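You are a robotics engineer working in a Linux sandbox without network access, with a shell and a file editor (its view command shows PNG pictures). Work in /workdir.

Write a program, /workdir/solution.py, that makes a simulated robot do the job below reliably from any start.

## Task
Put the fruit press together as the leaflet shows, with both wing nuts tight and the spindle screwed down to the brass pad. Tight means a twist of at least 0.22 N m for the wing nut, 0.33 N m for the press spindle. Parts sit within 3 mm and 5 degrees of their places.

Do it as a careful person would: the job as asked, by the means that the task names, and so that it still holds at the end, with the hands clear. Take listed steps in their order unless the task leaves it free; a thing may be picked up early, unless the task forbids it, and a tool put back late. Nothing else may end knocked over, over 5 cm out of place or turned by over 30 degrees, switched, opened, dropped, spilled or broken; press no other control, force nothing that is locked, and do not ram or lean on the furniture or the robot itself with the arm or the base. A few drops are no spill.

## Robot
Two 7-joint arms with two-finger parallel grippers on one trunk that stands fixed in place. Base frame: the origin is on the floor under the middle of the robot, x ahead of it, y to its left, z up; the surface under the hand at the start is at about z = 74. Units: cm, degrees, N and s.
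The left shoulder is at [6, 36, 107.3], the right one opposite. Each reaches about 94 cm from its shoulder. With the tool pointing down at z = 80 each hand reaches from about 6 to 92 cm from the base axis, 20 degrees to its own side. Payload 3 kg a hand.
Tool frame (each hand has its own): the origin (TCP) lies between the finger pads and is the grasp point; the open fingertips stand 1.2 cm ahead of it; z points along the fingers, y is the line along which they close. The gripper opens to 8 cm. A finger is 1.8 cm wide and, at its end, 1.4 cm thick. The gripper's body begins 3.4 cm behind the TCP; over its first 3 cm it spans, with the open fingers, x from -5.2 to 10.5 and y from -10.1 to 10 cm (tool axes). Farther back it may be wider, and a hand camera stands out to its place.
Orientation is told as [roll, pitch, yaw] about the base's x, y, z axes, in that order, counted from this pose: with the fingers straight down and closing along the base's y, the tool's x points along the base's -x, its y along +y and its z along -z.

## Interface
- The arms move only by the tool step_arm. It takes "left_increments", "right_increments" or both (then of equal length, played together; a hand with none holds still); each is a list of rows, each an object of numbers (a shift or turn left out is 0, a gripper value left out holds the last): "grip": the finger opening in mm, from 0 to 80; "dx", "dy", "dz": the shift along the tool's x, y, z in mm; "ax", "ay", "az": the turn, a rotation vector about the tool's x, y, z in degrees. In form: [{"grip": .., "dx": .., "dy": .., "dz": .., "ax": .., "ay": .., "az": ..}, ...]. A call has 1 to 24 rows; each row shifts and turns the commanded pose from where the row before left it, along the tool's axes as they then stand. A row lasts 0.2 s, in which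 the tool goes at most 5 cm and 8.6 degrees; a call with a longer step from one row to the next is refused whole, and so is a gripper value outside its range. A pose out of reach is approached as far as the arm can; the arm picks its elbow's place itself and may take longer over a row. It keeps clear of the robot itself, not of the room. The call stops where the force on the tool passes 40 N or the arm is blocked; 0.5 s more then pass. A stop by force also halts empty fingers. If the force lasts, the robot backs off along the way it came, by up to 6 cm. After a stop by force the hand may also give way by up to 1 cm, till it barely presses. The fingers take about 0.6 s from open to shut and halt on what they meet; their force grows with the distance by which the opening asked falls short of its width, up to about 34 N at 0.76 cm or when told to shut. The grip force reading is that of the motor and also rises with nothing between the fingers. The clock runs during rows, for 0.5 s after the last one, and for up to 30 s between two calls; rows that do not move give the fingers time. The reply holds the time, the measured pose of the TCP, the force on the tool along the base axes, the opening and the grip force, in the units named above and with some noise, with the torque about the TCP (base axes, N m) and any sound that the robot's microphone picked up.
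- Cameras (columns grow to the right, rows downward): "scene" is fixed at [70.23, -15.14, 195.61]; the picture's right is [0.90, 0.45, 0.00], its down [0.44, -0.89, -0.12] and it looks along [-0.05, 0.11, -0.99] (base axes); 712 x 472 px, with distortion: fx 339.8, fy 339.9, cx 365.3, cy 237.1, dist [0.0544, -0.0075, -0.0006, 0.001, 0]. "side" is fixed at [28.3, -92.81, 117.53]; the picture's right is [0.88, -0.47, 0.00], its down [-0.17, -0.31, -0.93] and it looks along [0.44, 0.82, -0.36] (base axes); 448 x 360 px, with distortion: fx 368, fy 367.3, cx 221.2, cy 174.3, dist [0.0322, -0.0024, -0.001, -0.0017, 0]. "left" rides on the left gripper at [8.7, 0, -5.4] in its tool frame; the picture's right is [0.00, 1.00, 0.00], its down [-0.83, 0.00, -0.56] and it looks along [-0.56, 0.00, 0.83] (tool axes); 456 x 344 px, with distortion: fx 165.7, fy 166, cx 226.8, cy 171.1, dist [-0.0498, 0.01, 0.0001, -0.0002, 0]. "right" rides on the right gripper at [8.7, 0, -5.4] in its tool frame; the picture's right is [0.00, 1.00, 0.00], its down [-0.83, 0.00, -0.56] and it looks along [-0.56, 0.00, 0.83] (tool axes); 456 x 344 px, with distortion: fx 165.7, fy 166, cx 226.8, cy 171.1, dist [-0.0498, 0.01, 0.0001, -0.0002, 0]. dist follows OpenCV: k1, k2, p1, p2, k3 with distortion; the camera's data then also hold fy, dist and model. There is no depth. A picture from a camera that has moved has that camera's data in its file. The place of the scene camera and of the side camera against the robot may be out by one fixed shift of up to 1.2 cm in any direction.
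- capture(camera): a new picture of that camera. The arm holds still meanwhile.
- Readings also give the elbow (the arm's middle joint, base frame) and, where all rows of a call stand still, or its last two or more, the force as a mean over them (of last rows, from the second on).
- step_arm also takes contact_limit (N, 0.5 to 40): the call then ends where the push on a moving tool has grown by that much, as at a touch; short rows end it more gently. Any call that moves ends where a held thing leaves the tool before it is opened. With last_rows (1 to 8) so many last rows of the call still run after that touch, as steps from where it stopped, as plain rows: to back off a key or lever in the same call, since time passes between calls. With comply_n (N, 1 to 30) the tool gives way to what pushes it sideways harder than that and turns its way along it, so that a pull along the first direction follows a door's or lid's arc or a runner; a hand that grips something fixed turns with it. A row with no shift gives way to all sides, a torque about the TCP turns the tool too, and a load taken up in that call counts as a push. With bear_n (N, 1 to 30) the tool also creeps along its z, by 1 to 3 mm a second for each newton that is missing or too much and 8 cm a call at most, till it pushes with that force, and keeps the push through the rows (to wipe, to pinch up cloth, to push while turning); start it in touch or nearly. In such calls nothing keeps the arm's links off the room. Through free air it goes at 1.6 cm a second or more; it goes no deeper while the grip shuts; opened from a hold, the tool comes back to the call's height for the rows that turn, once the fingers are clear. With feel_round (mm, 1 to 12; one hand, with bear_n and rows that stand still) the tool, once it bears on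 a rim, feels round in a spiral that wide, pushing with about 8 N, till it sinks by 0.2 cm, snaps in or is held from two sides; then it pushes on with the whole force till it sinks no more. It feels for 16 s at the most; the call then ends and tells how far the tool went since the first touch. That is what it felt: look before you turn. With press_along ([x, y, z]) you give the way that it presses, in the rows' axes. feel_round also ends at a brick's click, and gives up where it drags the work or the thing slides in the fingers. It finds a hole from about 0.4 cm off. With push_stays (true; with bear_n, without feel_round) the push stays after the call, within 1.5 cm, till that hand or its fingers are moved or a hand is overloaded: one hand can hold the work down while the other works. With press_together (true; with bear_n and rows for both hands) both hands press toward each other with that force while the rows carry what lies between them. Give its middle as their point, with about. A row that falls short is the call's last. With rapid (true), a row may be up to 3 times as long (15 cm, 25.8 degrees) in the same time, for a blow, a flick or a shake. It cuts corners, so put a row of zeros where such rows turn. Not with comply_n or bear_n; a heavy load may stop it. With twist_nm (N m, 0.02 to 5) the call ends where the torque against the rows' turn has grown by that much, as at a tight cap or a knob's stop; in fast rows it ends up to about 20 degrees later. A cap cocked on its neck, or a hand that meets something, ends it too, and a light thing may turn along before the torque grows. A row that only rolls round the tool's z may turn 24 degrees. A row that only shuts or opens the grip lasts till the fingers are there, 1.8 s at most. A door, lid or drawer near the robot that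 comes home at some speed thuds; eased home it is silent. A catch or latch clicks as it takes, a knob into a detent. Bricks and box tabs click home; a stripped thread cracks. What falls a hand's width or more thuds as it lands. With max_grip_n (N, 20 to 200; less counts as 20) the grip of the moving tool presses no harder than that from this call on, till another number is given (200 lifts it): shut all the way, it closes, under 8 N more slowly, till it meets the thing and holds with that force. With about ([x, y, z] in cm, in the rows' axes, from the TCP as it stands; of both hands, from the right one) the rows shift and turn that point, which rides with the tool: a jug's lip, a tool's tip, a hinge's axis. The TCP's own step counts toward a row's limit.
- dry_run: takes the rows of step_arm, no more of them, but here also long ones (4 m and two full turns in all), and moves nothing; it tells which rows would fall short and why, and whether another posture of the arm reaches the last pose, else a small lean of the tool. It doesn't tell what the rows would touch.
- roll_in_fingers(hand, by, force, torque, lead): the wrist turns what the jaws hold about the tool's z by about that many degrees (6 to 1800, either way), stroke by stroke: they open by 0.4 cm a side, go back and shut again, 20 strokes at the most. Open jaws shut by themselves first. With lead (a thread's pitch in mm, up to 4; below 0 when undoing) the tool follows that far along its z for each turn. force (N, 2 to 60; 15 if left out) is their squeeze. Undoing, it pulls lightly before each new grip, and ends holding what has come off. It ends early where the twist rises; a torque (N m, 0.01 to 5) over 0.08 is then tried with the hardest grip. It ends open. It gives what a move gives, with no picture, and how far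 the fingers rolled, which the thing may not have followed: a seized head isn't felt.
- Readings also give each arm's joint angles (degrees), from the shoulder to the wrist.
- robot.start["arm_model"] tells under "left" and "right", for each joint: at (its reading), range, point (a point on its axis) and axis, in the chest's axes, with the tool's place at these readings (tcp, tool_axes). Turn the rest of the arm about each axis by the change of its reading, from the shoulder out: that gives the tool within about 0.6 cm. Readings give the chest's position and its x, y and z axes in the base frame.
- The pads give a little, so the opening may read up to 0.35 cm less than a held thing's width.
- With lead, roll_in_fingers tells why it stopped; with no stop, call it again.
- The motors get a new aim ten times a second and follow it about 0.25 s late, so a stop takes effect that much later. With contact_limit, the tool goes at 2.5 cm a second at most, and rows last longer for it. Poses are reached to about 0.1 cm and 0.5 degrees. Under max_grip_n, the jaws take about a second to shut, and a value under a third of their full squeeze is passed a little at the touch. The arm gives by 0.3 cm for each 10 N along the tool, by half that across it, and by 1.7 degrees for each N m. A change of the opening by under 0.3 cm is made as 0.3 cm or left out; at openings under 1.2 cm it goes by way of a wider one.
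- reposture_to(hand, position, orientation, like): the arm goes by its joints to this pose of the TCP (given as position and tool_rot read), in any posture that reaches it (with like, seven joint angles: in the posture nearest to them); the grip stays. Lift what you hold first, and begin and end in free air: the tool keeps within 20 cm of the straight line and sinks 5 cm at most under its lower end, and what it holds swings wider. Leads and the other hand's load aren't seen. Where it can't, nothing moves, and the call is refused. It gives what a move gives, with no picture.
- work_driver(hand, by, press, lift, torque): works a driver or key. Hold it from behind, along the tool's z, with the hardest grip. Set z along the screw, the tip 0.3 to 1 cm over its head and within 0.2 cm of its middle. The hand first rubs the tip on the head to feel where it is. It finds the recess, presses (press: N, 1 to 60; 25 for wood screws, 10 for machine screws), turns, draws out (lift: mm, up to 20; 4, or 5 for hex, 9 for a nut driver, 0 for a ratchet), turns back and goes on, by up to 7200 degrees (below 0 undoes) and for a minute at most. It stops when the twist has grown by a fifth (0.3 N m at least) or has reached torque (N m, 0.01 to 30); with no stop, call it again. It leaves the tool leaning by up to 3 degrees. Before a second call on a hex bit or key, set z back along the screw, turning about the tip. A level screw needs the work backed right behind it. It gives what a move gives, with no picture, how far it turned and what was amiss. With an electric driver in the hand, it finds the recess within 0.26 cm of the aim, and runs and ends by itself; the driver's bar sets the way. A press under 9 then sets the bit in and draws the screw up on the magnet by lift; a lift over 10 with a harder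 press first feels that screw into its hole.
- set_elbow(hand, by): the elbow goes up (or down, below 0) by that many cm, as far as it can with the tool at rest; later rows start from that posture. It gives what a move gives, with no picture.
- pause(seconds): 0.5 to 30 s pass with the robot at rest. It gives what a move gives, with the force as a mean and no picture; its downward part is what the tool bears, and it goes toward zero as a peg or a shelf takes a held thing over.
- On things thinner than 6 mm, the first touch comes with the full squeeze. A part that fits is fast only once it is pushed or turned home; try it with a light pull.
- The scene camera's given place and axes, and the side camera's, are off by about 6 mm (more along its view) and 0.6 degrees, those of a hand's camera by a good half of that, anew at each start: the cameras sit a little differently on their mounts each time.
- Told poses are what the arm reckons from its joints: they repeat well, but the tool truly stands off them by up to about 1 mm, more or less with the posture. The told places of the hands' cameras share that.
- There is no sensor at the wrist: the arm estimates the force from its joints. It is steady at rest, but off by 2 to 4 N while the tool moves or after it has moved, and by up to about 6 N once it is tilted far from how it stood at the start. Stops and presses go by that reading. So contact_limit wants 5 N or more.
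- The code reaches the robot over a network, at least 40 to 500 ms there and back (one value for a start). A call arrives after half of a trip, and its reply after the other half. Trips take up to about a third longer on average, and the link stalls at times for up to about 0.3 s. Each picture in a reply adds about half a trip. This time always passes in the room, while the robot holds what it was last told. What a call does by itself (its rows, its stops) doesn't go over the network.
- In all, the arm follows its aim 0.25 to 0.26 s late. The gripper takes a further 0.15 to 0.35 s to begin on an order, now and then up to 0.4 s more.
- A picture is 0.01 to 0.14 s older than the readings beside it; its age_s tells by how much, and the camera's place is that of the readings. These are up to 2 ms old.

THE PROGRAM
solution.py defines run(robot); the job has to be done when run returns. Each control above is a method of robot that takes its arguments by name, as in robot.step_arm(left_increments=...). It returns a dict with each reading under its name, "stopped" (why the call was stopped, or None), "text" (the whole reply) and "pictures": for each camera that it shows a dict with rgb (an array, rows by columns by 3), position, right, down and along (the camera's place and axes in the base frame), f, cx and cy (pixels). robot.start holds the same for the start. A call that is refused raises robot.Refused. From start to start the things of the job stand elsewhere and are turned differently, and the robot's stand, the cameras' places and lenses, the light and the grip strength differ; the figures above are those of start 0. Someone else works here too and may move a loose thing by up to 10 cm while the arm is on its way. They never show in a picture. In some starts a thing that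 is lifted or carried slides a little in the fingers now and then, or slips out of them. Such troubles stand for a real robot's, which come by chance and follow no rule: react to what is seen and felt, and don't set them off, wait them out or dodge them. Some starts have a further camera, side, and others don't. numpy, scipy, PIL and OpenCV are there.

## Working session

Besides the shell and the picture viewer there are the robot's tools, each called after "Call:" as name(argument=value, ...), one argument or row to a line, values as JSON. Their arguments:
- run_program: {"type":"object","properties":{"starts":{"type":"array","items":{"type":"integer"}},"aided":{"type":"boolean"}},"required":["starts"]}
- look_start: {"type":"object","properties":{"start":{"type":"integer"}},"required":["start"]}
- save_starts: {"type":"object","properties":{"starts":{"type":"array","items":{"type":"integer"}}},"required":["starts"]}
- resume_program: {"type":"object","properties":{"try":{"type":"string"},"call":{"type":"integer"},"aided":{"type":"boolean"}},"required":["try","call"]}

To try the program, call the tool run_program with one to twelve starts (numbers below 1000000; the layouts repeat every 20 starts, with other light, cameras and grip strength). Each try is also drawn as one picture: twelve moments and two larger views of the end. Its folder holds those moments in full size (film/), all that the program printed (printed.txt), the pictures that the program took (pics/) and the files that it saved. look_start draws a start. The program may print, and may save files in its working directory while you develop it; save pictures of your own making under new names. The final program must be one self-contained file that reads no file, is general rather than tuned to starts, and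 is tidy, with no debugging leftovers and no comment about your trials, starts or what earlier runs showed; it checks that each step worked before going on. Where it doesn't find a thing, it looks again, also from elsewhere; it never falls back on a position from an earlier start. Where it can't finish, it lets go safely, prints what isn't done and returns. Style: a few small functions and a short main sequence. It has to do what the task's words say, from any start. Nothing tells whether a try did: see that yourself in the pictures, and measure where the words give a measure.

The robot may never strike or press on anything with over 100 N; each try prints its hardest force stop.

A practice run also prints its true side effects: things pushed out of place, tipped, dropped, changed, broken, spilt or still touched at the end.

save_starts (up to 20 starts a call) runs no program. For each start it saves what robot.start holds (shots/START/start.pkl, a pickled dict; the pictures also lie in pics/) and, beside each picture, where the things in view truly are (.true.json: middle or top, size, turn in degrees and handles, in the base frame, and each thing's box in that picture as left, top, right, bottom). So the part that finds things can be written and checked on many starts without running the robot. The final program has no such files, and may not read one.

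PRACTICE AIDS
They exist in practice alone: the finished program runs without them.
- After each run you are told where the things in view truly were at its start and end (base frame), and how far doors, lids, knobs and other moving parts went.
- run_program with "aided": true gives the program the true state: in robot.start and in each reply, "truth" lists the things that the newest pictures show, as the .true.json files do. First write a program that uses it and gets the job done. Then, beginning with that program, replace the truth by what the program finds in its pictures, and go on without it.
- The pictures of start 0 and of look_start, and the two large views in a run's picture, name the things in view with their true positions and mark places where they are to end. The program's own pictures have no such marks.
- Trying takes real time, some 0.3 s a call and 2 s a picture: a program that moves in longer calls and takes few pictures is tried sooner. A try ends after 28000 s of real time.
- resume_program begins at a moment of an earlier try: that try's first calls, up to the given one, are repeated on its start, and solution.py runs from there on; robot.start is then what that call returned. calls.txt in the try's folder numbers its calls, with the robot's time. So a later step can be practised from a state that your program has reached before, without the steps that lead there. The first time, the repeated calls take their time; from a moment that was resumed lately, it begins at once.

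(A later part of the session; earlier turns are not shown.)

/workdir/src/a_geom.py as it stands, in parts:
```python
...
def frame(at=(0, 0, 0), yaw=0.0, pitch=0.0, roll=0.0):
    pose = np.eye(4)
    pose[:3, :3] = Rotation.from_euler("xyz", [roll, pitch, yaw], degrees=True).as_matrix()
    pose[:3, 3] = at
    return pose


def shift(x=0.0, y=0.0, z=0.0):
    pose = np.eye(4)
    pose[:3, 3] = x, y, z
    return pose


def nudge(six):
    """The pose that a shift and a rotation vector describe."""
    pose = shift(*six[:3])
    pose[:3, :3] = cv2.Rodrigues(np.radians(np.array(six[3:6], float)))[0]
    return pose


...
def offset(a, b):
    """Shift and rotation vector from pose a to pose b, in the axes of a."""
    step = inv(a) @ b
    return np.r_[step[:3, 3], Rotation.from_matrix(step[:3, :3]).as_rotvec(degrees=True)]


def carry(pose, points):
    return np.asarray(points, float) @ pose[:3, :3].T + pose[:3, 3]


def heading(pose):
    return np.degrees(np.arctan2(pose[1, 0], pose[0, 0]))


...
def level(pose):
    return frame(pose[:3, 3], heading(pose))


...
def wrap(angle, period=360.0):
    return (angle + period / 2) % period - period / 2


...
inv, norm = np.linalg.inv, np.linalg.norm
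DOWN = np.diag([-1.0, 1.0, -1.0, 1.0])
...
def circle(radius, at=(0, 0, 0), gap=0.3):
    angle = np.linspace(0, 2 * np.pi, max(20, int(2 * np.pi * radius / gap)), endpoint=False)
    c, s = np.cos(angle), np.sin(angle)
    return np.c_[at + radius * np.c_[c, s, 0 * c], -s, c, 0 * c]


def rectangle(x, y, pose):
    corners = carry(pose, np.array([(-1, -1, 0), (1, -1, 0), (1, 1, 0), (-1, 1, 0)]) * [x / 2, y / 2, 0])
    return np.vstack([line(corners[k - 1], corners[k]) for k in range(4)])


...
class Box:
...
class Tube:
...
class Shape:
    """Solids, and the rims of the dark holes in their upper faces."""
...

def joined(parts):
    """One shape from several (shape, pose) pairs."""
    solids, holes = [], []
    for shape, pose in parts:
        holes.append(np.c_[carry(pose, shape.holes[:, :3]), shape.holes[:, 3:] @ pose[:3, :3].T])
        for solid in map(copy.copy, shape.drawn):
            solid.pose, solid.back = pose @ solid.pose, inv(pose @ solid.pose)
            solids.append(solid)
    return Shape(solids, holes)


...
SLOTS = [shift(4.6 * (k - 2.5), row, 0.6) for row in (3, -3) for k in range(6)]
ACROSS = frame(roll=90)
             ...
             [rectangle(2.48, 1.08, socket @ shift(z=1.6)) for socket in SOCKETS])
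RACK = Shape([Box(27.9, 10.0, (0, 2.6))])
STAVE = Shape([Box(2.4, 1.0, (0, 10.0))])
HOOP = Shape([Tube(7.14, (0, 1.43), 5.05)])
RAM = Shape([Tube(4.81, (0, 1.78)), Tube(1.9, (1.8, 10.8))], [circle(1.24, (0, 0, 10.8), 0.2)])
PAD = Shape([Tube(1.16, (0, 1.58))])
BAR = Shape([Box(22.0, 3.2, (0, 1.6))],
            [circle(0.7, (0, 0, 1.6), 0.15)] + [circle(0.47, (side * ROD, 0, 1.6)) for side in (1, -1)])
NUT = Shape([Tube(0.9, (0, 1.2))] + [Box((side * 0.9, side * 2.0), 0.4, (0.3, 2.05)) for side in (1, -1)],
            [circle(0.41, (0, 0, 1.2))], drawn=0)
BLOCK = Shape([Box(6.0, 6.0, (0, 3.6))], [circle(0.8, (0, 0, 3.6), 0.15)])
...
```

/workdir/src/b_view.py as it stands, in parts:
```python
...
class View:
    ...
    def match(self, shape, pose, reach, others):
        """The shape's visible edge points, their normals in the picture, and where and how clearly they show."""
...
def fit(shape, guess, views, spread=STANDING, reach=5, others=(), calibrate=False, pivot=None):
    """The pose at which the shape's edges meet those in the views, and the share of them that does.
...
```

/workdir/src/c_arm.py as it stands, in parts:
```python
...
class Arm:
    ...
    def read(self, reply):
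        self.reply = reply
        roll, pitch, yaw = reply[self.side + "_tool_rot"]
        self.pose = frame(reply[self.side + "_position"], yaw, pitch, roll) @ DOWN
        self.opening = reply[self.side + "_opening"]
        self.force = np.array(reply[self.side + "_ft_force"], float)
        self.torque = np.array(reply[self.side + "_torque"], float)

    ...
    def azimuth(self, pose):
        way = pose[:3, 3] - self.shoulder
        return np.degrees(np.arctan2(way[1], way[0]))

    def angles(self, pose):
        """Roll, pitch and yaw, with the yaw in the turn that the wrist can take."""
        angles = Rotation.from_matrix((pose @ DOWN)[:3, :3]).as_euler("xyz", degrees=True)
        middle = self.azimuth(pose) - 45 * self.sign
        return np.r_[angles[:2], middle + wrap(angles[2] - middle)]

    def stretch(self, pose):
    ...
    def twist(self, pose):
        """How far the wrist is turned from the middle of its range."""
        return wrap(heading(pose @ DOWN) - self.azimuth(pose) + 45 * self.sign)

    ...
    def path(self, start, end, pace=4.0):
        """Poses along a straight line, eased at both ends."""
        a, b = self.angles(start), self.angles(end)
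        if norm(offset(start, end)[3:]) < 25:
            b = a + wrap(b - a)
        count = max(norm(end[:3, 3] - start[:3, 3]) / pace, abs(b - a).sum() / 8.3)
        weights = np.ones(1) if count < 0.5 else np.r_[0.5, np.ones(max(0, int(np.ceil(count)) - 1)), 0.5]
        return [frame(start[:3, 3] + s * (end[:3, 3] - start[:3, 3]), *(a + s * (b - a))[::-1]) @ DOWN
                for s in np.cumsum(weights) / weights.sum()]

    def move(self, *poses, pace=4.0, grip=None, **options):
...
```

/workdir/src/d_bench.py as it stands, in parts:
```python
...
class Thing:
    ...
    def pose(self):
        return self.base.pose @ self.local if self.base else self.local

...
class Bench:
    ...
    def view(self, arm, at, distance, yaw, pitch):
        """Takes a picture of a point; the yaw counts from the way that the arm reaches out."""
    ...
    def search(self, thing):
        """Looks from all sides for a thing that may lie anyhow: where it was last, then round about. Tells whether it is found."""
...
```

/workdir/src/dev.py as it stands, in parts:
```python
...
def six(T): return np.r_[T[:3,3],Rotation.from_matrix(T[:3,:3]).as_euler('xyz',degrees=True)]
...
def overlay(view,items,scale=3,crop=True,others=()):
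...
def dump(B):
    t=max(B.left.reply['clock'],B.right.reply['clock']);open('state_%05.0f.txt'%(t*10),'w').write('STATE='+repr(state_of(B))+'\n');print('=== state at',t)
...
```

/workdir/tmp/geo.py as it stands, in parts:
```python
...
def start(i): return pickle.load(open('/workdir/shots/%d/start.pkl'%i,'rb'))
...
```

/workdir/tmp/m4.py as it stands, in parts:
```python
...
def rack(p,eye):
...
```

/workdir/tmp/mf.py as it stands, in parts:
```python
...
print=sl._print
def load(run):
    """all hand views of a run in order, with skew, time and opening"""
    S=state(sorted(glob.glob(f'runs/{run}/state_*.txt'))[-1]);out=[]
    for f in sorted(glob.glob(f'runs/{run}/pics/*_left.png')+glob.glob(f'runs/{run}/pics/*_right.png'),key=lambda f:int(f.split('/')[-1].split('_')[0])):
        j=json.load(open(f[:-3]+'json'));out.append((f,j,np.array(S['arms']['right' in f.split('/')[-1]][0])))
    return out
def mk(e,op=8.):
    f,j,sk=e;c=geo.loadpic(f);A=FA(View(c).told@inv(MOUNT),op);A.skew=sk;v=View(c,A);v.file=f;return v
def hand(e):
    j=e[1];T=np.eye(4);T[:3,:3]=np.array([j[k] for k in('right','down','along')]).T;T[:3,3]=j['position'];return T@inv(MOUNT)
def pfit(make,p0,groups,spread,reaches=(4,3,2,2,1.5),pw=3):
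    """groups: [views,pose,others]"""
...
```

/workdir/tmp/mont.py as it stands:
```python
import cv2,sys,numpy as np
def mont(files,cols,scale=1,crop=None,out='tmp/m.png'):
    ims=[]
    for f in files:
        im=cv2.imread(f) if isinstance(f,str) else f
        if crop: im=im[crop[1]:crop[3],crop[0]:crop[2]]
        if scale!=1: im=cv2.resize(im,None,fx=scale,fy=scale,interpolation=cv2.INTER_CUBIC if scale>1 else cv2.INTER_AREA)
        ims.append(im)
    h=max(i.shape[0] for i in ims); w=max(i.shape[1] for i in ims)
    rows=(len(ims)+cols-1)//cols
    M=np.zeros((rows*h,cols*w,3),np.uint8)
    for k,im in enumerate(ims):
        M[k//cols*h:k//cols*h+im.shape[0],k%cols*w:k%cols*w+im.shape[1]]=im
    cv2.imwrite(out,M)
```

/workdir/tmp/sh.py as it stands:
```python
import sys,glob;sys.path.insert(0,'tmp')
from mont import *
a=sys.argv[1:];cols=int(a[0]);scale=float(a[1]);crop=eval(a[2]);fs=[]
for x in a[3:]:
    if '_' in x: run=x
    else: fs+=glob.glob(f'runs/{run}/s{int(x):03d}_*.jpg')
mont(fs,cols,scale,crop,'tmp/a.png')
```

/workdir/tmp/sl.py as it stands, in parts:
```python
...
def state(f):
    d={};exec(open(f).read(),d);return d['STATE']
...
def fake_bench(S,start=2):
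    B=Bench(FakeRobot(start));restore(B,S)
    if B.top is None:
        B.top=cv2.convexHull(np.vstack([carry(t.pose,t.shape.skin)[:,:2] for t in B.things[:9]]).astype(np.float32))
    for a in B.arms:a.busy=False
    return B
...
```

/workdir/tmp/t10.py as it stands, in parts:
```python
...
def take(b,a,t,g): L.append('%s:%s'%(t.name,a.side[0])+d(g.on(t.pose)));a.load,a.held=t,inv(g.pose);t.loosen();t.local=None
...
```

View /workdir/tmp/a.png

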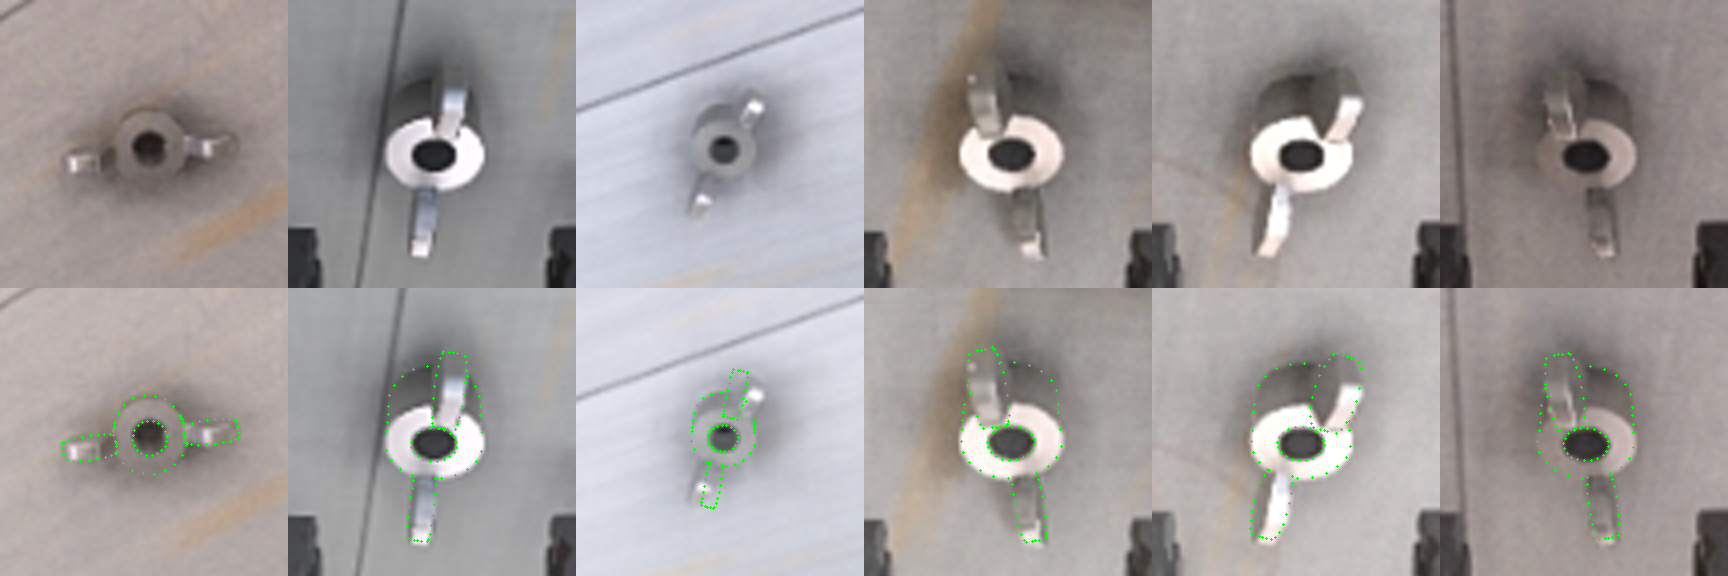

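```bash
cd /workdir; cat > tmp/m23.py <<'E'
from mf import *
G=[];KS=[]
ST=Shape([Box(2.31,0.98,(0.01,9.95))])
for run in ('031_start40','031_start47','031_start49','031_start51'):
    L=load(run);fs=sorted(glob.glob(f'runs/{run}/state_*.txt'))
    Ss=[(int(f[-9:-4])/10,fake_bench(state(f))) for f in fs]
    calls={int(l.split()[0]):float(l.split()[1]) for l in open(f'runs/{run}/calls.txt') if l[0].isdigit()}
    if run=='031_start40': print(L[0][0],L[0][1].keys())
    for (t0,B),(t1,B1) in zip(Ss,Ss[1:]):
        n=[k for k,s in enumerate(B.staves) if s.base is B.rack]
        n1=[k for k,s in enumerate(B1.staves) if s.base is B1.rack]
        if len(n) in (1,3,6) and len(n1)==len(n)-1:
            k=(set(n)-set(n1)).pop();P=B.staves[k].pose
            vs=[e for e in L if t0<e[1]['clock']<t1 and norm(hand(e)[:2,3]-P[:2,3])<3 ] if 'clock' in L[0][1] else None
            print(run,len(n),t0,vs and len(vs))
E
python3 tmp/m23.py | head -5; ls runs/031_start40/pics | head -5; cat runs/031_start40/pics/$(ls runs/031_start40/pics | grep json | sed -n 20p) | head -c 600; cat tmp/held.py | head -30
```

```text
000_left.json
000_left.png
000_right.json
000_right.png
000_scene.json
{"position": [74.47, 42.61, 84.96], "right": [-0.0929, 0.9956, -0.0005], "down": [0.6507, 0.0611, 0.7569], "along": [0.7536, 0.07, -0.6535], "f": 165.7, "cx": 226.8, "cy": 171.1, "fy": 166.0, "dist": [-0.0498, 0.01, 0.0001, -0.0002, 0], "model": "radial", "age_s": 0.028}import re,sys,glob,numpy as np
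for f in [g for a in sys.argv[1:] for g in sorted(glob.glob(a))]:
    step='';n=k=0
    for i,l in enumerate(open(f)):
        if l.startswith('#####'): step=l.split()[1]
        if 'shut t=' in l: n+=1;k=0
        m=re.match(r'  held \[(.*?)\] ([\d.]+) \[(.*?)\] ([\d.]+)',l)
        if m:
            k+=1;a,b=float(m[2]),float(m[4])
            if (b>a+.15 or a<.55) and 'pad' not in step: print(f.split('/')[1],i+1,step,'carry',n,'look',k,a,b,' '.join(m[3].split()))Traceback (most recent call last):
  File "/workdir/tmp/m23.py", line 6, in <module>
    Ss=[(int(f[-9:-4])/10,fake_bench(state(f))) for f in fs]
                          ~~~~~~~~~~^^^^^^^^^^
  File "/workdir/tmp/sl.py", line 26, in fake_bench
    B.top=cv2.convexHull(np.vstack([carry(t.pose,t.shape.skin)[:,:2] for t in B.things[:9]]).astype(np.float32))
                                    ~~~~~^^^^^^^^^^^^^^^^^^^^^
  File "<string>", line 48, in carry
TypeError: 'NoneType' object is not subscriptable
```

```bash
cd /workdir; cat > tmp/m23.py <<'E'
from mf import *
G=[];KS=[]
for run in ('031_start40','031_start47','031_start49','031_start51'):
    L=load(run);fs=sorted(glob.glob(f'runs/{run}/state_*.txt'))[1:]
    Bs=[fake_bench(state(f)) for f in fs]
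    for B,B1 in zip(Bs,Bs[1:]):
        n=[k for k,s in enumerate(B.staves) if s.base is B.rack]
        n1=[k for k,s in enumerate(B1.staves) if s.base is B1.rack]
        if len(n) in (1,2,4) and len(n1)==len(n)-1:
            k=(set(n)-set(n1)).pop();P=B.staves[k].pose
            vs=[mk(e,2.6) for e in L if norm(hand(e)[:2,3]-P[:2,3])<1.5 and 86<hand(e)[2,3]<95]
            print(run,len(n),len(vs),six(B1.rack.pose))
            if len(vs)==2:G.append([vs,level(B.rack.pose),[]]);KS.append(n)
pickle.dump((G,KS),open('tmp/rackG.pkl','wb'))
ims=[]
for g,ks in list(zip(G,KS))[1:12:2]:
    ims.append(overlay(g[0][0],[(joined([(RACK,np.eye(4))]+[(STAVE,SLOTS[k]) for k in ks]),g[1])],scale=2,crop=False)[:600])
mont(ims,3,.7,None,'tmp/a.png')
E
python3 tmp/m23.py
```

```text
031_start40 4 2 [61.   32.46 73.85  0.    0.   87.56]
031_start40 2 2 [60.99 32.56 73.92  0.    0.   87.6 ]
031_start40 1 2 [61.01 31.92 73.94  0.    0.   87.79]
031_start47 4 2 [40.42 37.85 73.94  0.    0.   85.8 ]
031_start47 2 2 [40.35 37.85 73.94  0.    0.   85.71]
031_start47 1 2 [40.32 37.19 73.96  0.    0.   85.84]
031_start49 4 2 [51.98 26.16 73.97  0.    0.   86.27]
031_start49 2 2 [51.97 26.19 73.99  0.    0.   86.29]
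031_start49 1 2 [51.93 25.4  74.    0.    0.   86.32]
031_start51 4 2 [47.49 26.49 73.98  0.    0.   89.94]
031_start51 2 2 [47.45 26.47 73.98  0.    0.   90.04]
031_start51 1 2 [47.47 25.75 73.95  0.    0.   89.96]
```

View /workdir/tmp/a.png

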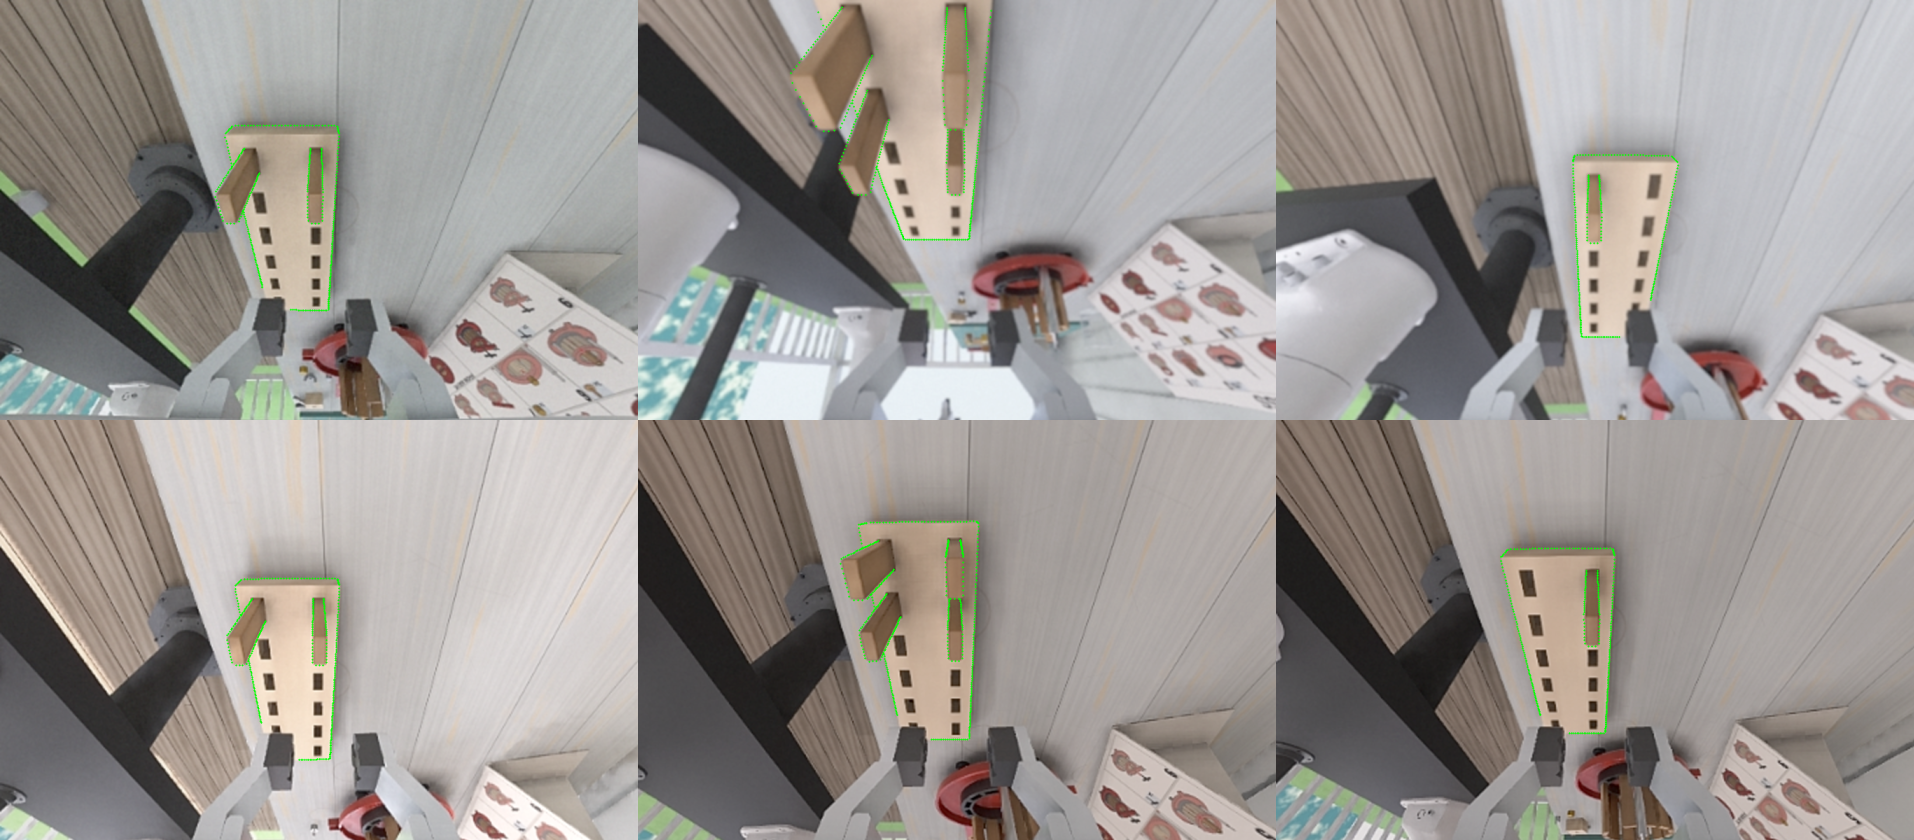

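```bash
cd /workdir; cat > tmp/m24.py <<'E'
from mf import *
G,KS=pickle.load(open('tmp/rackG.pkl','rb'))
ST=Shape([Box(2.31,0.98,(0.01,9.95))])
for g,ks in zip(G,KS): g[2]=[(STAVE,g[1]@SLOTS[k]) for k in ks]
def make(p):
    sl=[shift(p[3]*(k-2.5),row,p[2]) for row in (p[4],-p[4]) for k in range(6)]
    return Shape([Box(p[0],p[1],(0,p[2])),Box(p[0],p[1],(p[2]-.01,p[2]))],[rectangle(p[5],p[6],s) for s in sl])
p,P=pfit(make,[27.9,10,2.6,4.6,3,2.5,1.1],G,(.5,.5,.03,0,0,2))
for g,Q in zip(G,P): print(offset(g[1],Q))
# pad
G=[]
for run in ('031_start40','031_start47','031_start49','031_start51'):
    L=load(run);log=open(f'runs/{run}/log.txt').read()
    m=re.search(r'choose pad \S+ \[(.*?)\]',log);b=np.array(m[1].split(),float);P=frame((b[0],b[1],74))
    vs=[mk(e,4) for e in L if norm(hand(e)[:2,3]-b[:2])<.6 and 77.5<hand(e)[2,3]<86]
    vs=[v for v in vs if fit(PAD,P,[v],(.5,.5,.01,0,0,0),4)[1]>.7];print(len(vs))
    if vs:G.append([vs,fit(PAD,P,vs,(.5,.5,.01,0,0,0),4)[0],[]])
def make(p): return Shape([Tube(p[0],(0,p[1])),Tube(p[2],(p[3]-.01,p[3]))])
p,P=pfit(make,[1.16,1.58,1.16,1.58],G,(.3,.3,.01,0,0,0),reaches=(2,2,1.5))
ims=[overlay(g[0][-1],[(make(p),Q)],scale=4) for g,Q in zip(G,P)]
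mont(ims,4,1,None,'tmp/a.png')
E
python3 tmp/m24.py;  python3 tmp/sh.py 5 1 "(340,330,570,560)" 031_start49 77 78 79 86 88; cp tmp/a.png tmp/b.png; python3 tmp/m24.py >/dev/null
```

```text
[27.879, 9.917, 2.501, 4.6, 3.0, 2.5, 1.1] [np.float64(0.98), np.float64(0.97), np.float64(0.99), np.float64(0.9), np.float64(0.97), np.float64(0.97), np.float64(0.94), np.float64(0.99), np.float64(0.98), np.float64(0.94), np.float64(0.98), np.float64(0.99)]
[ 0.01  0.01  0.13  0.    0.   -0.01]
[-0.02  0.01  0.11  0.    0.   -0.  ]
[ 0.05 -0.02  0.15  0.    0.    0.13]
[ 0.07  0.    0.14  0.    0.   -0.06]
[ 0.07  0.01  0.12  0.    0.   -0.01]
[0.1  0.01 0.2  0.   0.   0.09]
[-0.01 -0.01  0.24  0.    0.   -0.09]
[ 0.08 -0.04  0.25  0.    0.    0.01]
[0.1  0.   0.26 0.   0.   0.  ]
[ 0.04 -0.03  0.17  0.    0.    0.02]
[ 0.11  0.06  0.19  0.    0.   -0.15]
[ 0.07 -0.03  0.17  0.    0.   -0.06]
2
2
2
2
[1.191, 1.488, 1.197, 1.455] [np.float64(0.83), np.float64(0.98), np.float64(0.93), np.float64(0.96)]
```

View /workdir/tmp/a.png

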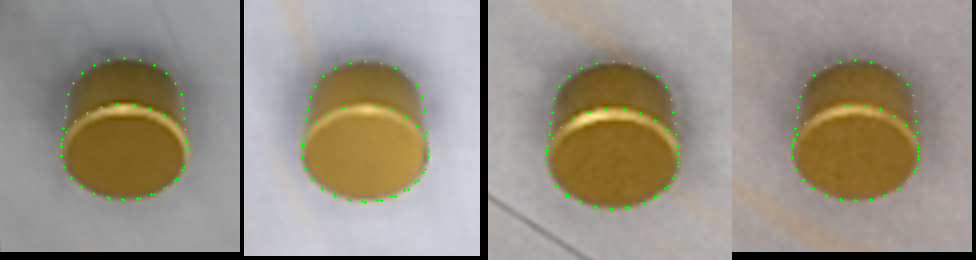

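View /workdir/tmp/b.png

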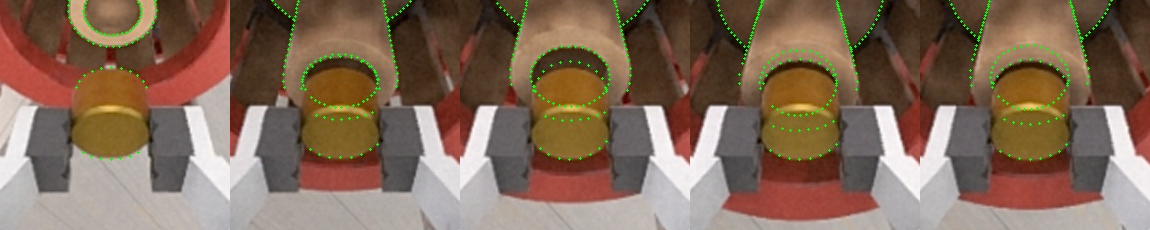

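```bash
cd /workdir; sed -i 's|,Box(p\[0\],p\[1\],(p\[2\]-.01,p\[2\]))\]|]|; s|^def make(p): return Shape(\[Tube(p\[0\],(0,p\[1\])),.*|def make(p): return Shape([Tube(p[0],(0,p[1]))])|; s|\[1.16,1.58,1.16,1.58\]|[1.16,1.58]|' tmp/m24.py; python3 tmp/m24.py | sed 's/np.float64//g' | grep "\] \["; ls runs/031_start40/pics | grep png | sed -n '30,36p'; grep -n capture runs/031_start40/calls.txt | sed -n '26,33p'; sed -n 60,82p runs/031_start40/log.txt | cut -c1-150
```

```text
[27.844, 9.926, 2.617, 4.596, 2.997, 2.654, 1.254] [(0.99), (0.98), (0.99), (0.94), (0.97), (0.98), (0.97), (0.99), (0.99), (0.97), (0.98), (1.0)]
[1.192, 1.457] [(0.89), (1.0), (0.97), (0.95)]
1012_left.png
1015_left.png
1024_left.png
1027_left.png
1068_left.png
1074_right.png
1077_right.png
99:99 136.2 s capture
103:103 139.7 s capture
109:109 150.6 s capture
113:113 156.7 s capture
118:118 164.2 s capture
121:121 166.6 s capture
128:128 176.4 s capture
131:131 179.0 s capture
  sight rack [-0.05  0.02 -0.    0.    0.    0.19] 0.73
  sight stave [ 0.01 -0.05 -0.01 -0.24  0.31  0.43] 1.0
  shut t=170.1 [ 63.55  21.03  84.15   0.3   -0.4  -91.8 ] F [-1.4  0.2  1. ] T [-0.05 -0.12  0.07] open 0.93 37.0  
  held [-0.02  0.04  0.01  0.19 -0.06  0.03] 0.9 [-0.28  0.05  0.08  0.25  5.05  0.02] 0.85
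  sight ring [-0.05  0.03 -0.04  0.    0.    0.05] 0.99
    [s006]
  held [-0.03 -0.02  0.01  0.03 -0.05 -0.01] 0.96 [-0.13 -0.02  0.06  0.1   0.34 -0.01] 0.99
  sight ring [-0.01  0.   -0.    0.    0.   -0.03] 0.99
    [s007]
  miss [-0.03  0.1   0.04  0.18  0.13  0.08]
  lowered, -0.06 left t=182.9 [ 68.14   0.07  86.94   0.1    0.   -78.3 ] F [-1.8  3.1  8.6] T [-0.14  0.18 -0.02] open 0.93 37.3  
  stands [-0.15  0.03 -0.01  0.29  0.49 -0.63] 0.96
    [s008]
choose stave 0.57 [ 68.13   0.01  87.1    0.   -26.   101.78] [ 79.71  -0.64  87.1    0.   -26.    71.78]
  sight ring [ 0.04 -0.04 -0.08  0.    0.    0.05] 0.95
  sight stave [-0.02  0.02 -0.01 -0.02  0.97 -0.13] 0.81
  shut t=203.8 [ 68.1    0.22  86.98  -0.1  -25.1  102.  ] F [-1.3 -1.4  0.2] T [ 0.2  -0.2   0.05] open 0.93 37.3  
  held [-0.04 -0.01  0.01 -0.01 -0.05  0.  ] 0.94 [-0.03 -0.01  0.04 -0.02 -0.8   0.  ] 0.99
  sight ring [-0.05 -0.01 -0.04  0.    0.   -0.04] 1.0
    [s009]
  held [-0.05  0.04 -0.01 -0.04 -0.05  0.08] 0.94 [ 0.1   0.04  0.23 -0.07  1.28  0.07] 0.97
  sight ring [ 0.02  0.05 -0.03  0.    0.    0.01] 0.99
    [s010]
```

```bash
cd /workdir; for r in 031_start40 031_start47 031_start49 031_start51 025_start2; do echo == $r; awk '/^#####/{s=$2} (s=="seat_hoop"||s=="seat_ram"||s=="seat_bar"||s=="seat_ring"||s=="stand_spindle"|| (s=="seat_pad" && FILENAME!~/49/)) && /^  (lowered|stands)/{gsub(/  */," ");split($0,a,"t=");printf "%s%s; ", substr(s,6,4), a[1]} END{print ""}' runs/$r/log.txt | cut -c1-900; done
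```

```text
== 031_start40
ring lowered, 12.77 left ; ring lowered, -0.05 left ; ring stands [-0.04 0.04 -0.03 0.04 -0.09 0.07] 0.96; hoop lowered, -0.31 left ; hoop stands [ 0.03 0.02 -0.3 0.09 -0.22 0. ] 0.95; ram lowered, 2.57 left ; ram lowered, 2.48 left ; ram lowered, -0.06 left ; ram stands [-0.01 0.02 -0.05 -0.34 0.23 -0. ] 1.0; pad lowered, -0.21 left ; pad stands [-0.05 -0.15 -0.16 0.22 0.33 -0. ] 0.88; bar lowered, -0.02 left ; bar stands [ 0.04 -0.05 -0.08 0.12 0.02 0.04] 0.99; 
== 031_start47
ring lowered, 12.78 left ; ring lowered, 0.10 left ; ring stands [-0.07 0.07 0.07 0.15 -0.12 -0.1 ] 0.97; hoop lowered, -0.19 left ; hoop stands [ 0.02 -0.04 -0.17 0.21 0.02 0. ] 0.91; ram lowered, 2.54 left ; ram lowered, 0.19 left ; ram stands [ 0.07 -0. 0.07 -0.3 0.21 0. ] 0.85; pad lowered, -0.01 left ; pad stands [ 0.03 0. 0. -0.42 0.05 -0. ] 0.82; bar lowered, 0.13 left ; bar stands [ 0.11 -0.01 0.02 0.19 -0.17 0.23] 0.97; 
== 031_start49
ring lowered, 12.61 left ; ring lowered, 0.16 left ; ring stands [ 0.01 -0.01 0.15 -0.1 0.03 -0.06] 0.97; hoop lowered, -0.22 left ; hoop stands [-0.01 -0.04 -0.21 0.02 0.14 -0. ] 0.94; ram lowered, 2.50 left ; ram lowered, 0.16 left ; ram stands [-0.15 -0.09 0.17 -0.34 0.37 -0. ] 0.93; bar lowered, 0.09 left ; bar stands [-0.04 -0.08 0.04 0.05 0.04 0.15] 0.91; 
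== 031_start51
ring lowered, 12.66 left ; ring lowered, 0.05 left ; ring stands [-0.04 0.03 0.1 -0.11 0.01 -0.27] 0.97; hoop lowered, -0.18 left ; hoop stands [ 0.11 -0.03 -0.18 0.1 -0.28 0. ] 0.92; ram lowered, 2.35 left ; ram lowered, 0.16 left ; ram stands [ 0.03 -0.09 0.15 -0.43 0.17 -0. ] 0.96; pad lowered, -0.01 left ; pad stands [ 0.01 0.01 0.02 -0.26 0.31 -0. ] 0.76; bar lowered, 0.11 left ; bar stands [ 0.06 -0.09 -0.02 0.12 -0.19 -0.3 ] 0.92; 
== 025_start2awk: fatal: cannot open file `runs/025_start2/log.txt' for reading: No such file or directory
```

```bash
cd /workdir; cp -r src src_031; python3 - <<'E'
import re
def sub(f,a,b):
    s=open(f).read(); assert s.count(a)==1,(f,a,s.count(a)); open(f,'w').write(s.replace(a,b))
G='src/a_geom.py'
sub(G,'''RACK = Shape([Box(27.9, 10.0, (0, 2.6))])
STAVE = Shape([Box(2.4, 1.0, (0, 10.0))])
''','''RACK = Shape([Box(27.85, 9.93, (0, 2.6))], [rectangle(2.65, 1.25, slot @ shift(z=2.0)) for slot in SLOTS])
STAVE = Shape([Box(2.32, 0.98, (0, 9.96))])
''')
sub(G,'PAD = Shape([Tube(1.16, (0, 1.58))])','PAD = Shape([Tube(1.18, (0, 1.52))])')
sub(G,'''NUT = Shape([Tube(0.9, (0, 1.2))] + [Box((side * 0.9, side * 2.0), 0.4, (0.3, 2.05)) for side in (1, -1)],
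            [circle(0.41, (0, 0, 1.2))], drawn=0)''','''NUT = Shape([Tube(0.88, (0, 1.2))] + [Tube(0.63, (-0.17, 0.17), pose=shift(side * 1.44, 0, 1.39) @ ACROSS) for side in (1, -1)],
            [circle(0.41, (0, 0, 1.2))])''')
sub(G,'''def joined(parts):''','''class Backdrop(Shape):
    """A thing that also blots out the edges in front of it, being of the same colour."""

    def hides(self, points, eye, grow):
        return super().hides(3 * points - 2 * eye, eye, grow)


def joined(parts):''')
V='src/b_view.py'
s=open(V).read()
s+='''

def outdoes(shape, pose, rival, view, others):
    """Whether a picture bears out a pose far better than a rival, at those edges where the two differ."""
    def share(pose, rival):
        points, normals, found, weight = view.match(shape, pose, 1.5, others)
        pixels = view.pixels(carry(pose, points))
        own = abs(((view.pixels(carry(rival, points)) - pixels) * normals).sum(1)) > 1.3
        shown = (abs(((found - pixels) * normals).sum(1)) < 0.8) & (weight > 0.1)
        return (shown[own].sum() + 1) / (own.sum() + 2)

    return share(pose, rival) > share(rival, pose) + 0.5
'''
open(V,'w').write(s)
A='src/c_arm.py'
sub(A,'''        """Roll, pitch and yaw, with the yaw in the turn that the wrist can take."""
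        angles = Rotation.from_matrix((pose @ DOWN)[:3, :3]).as_euler("xyz", degrees=True)
        middle = self.azimuth(pose) - 45 * self.sign
        return np.r_[angles[:2], middle + wrap(angles[2] - middle)]
''','''        """The hand's tilt about the base's x and y, and its yaw in the turn that the wrist can take."""
        hand, middle = pose @ DOWN, self.azimuth(pose) - 45 * self.sign
        yaw = np.degrees(np.arctan2(hand[1, 0] - hand[0, 1], hand[0, 0] + hand[1, 1]))
        return np.r_[offset(np.eye(4), hand @ frame(yaw=-yaw))[3:5], middle + wrap(yaw - middle)]
''')
sub(A,'''        a, b = self.angles(start), self.angles(end)
        if norm(offset(start, end)[3:]) < 25:
            b = a + wrap(b - a)
        count = max(norm(end[:3, 3] - start[:3, 3]) / pace, abs(b - a).sum() / 8.3)
        weights = np.ones(1) if count < 0.5 else np.r_[0.5, np.ones(max(0, int(np.ceil(count)) - 1)), 0.5]
        return [frame(start[:3, 3] + s * (end[:3, 3] - start[:3, 3]), *(a + s * (b - a))[::-1]) @ DOWN
                for s in np.cumsum(weights) / weights.sum()]
''','''        first, last = (np.r_[pose[:3, 3], self.angles(pose)] for pose in (start, end))
        change = last - first
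        if norm(offset(start, end)[3:]) < 25:
            change[5] = wrap(change[5])
        count = max(norm(change[:3]) / pace, (norm(change[3:5]) + abs(change[5])) / 8.3)
        weights = np.ones(1) if count < 0.5 else np.r_[0.5, np.ones(max(0, int(np.ceil(count)) - 1)), 0.5]
        return [nudge([*six[:5], 0]) @ frame(yaw=six[5]) @ DOWN for six in first + np.outer(np.cumsum(weights) / weights.sum(), change)]
''')
sub(A,'''        return wrap(heading(pose @ DOWN) - self.azimuth(pose) + 45 * self.sign)''','''        hand = pose @ DOWN
        return wrap(np.degrees(np.arctan2(hand[1, 0] - hand[0, 1], hand[0, 0] + hand[1, 1])) - self.azimuth(pose) + 45 * self.sign)''')
E
grep -n "heading(" src/*.py | cut -c1-190
```

```text
src/a_geom.py:51:def heading(pose):
src/a_geom.py:60:    return frame(pose[:3, 3], heading(pose))
src/d_bench.py:168:                turn = 0 if len(yaws) == 1 else wrap(heading(pose) - heading(thing.pose), thing.period or 360)
src/d_bench.py:169:                pose = frame(pose[:3, 3], heading(thing.pose) + turn)
src/f_screw.py:44:        end = tool((*axis, height), heading(arm.pose @ DOWN))
src/f_screw.py:75:    seat = top @ frame(yaw=wound_back(arm, bar.pose @ top) - heading(bar.pose @ top @ inv(arm.held) @ DOWN))
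src/f_screw.py:89:    thing.attach(bar, up(top, -travel) @ frame(yaw=heading(arm.pose @ arm.held) - heading(bar.pose)), 0)
```

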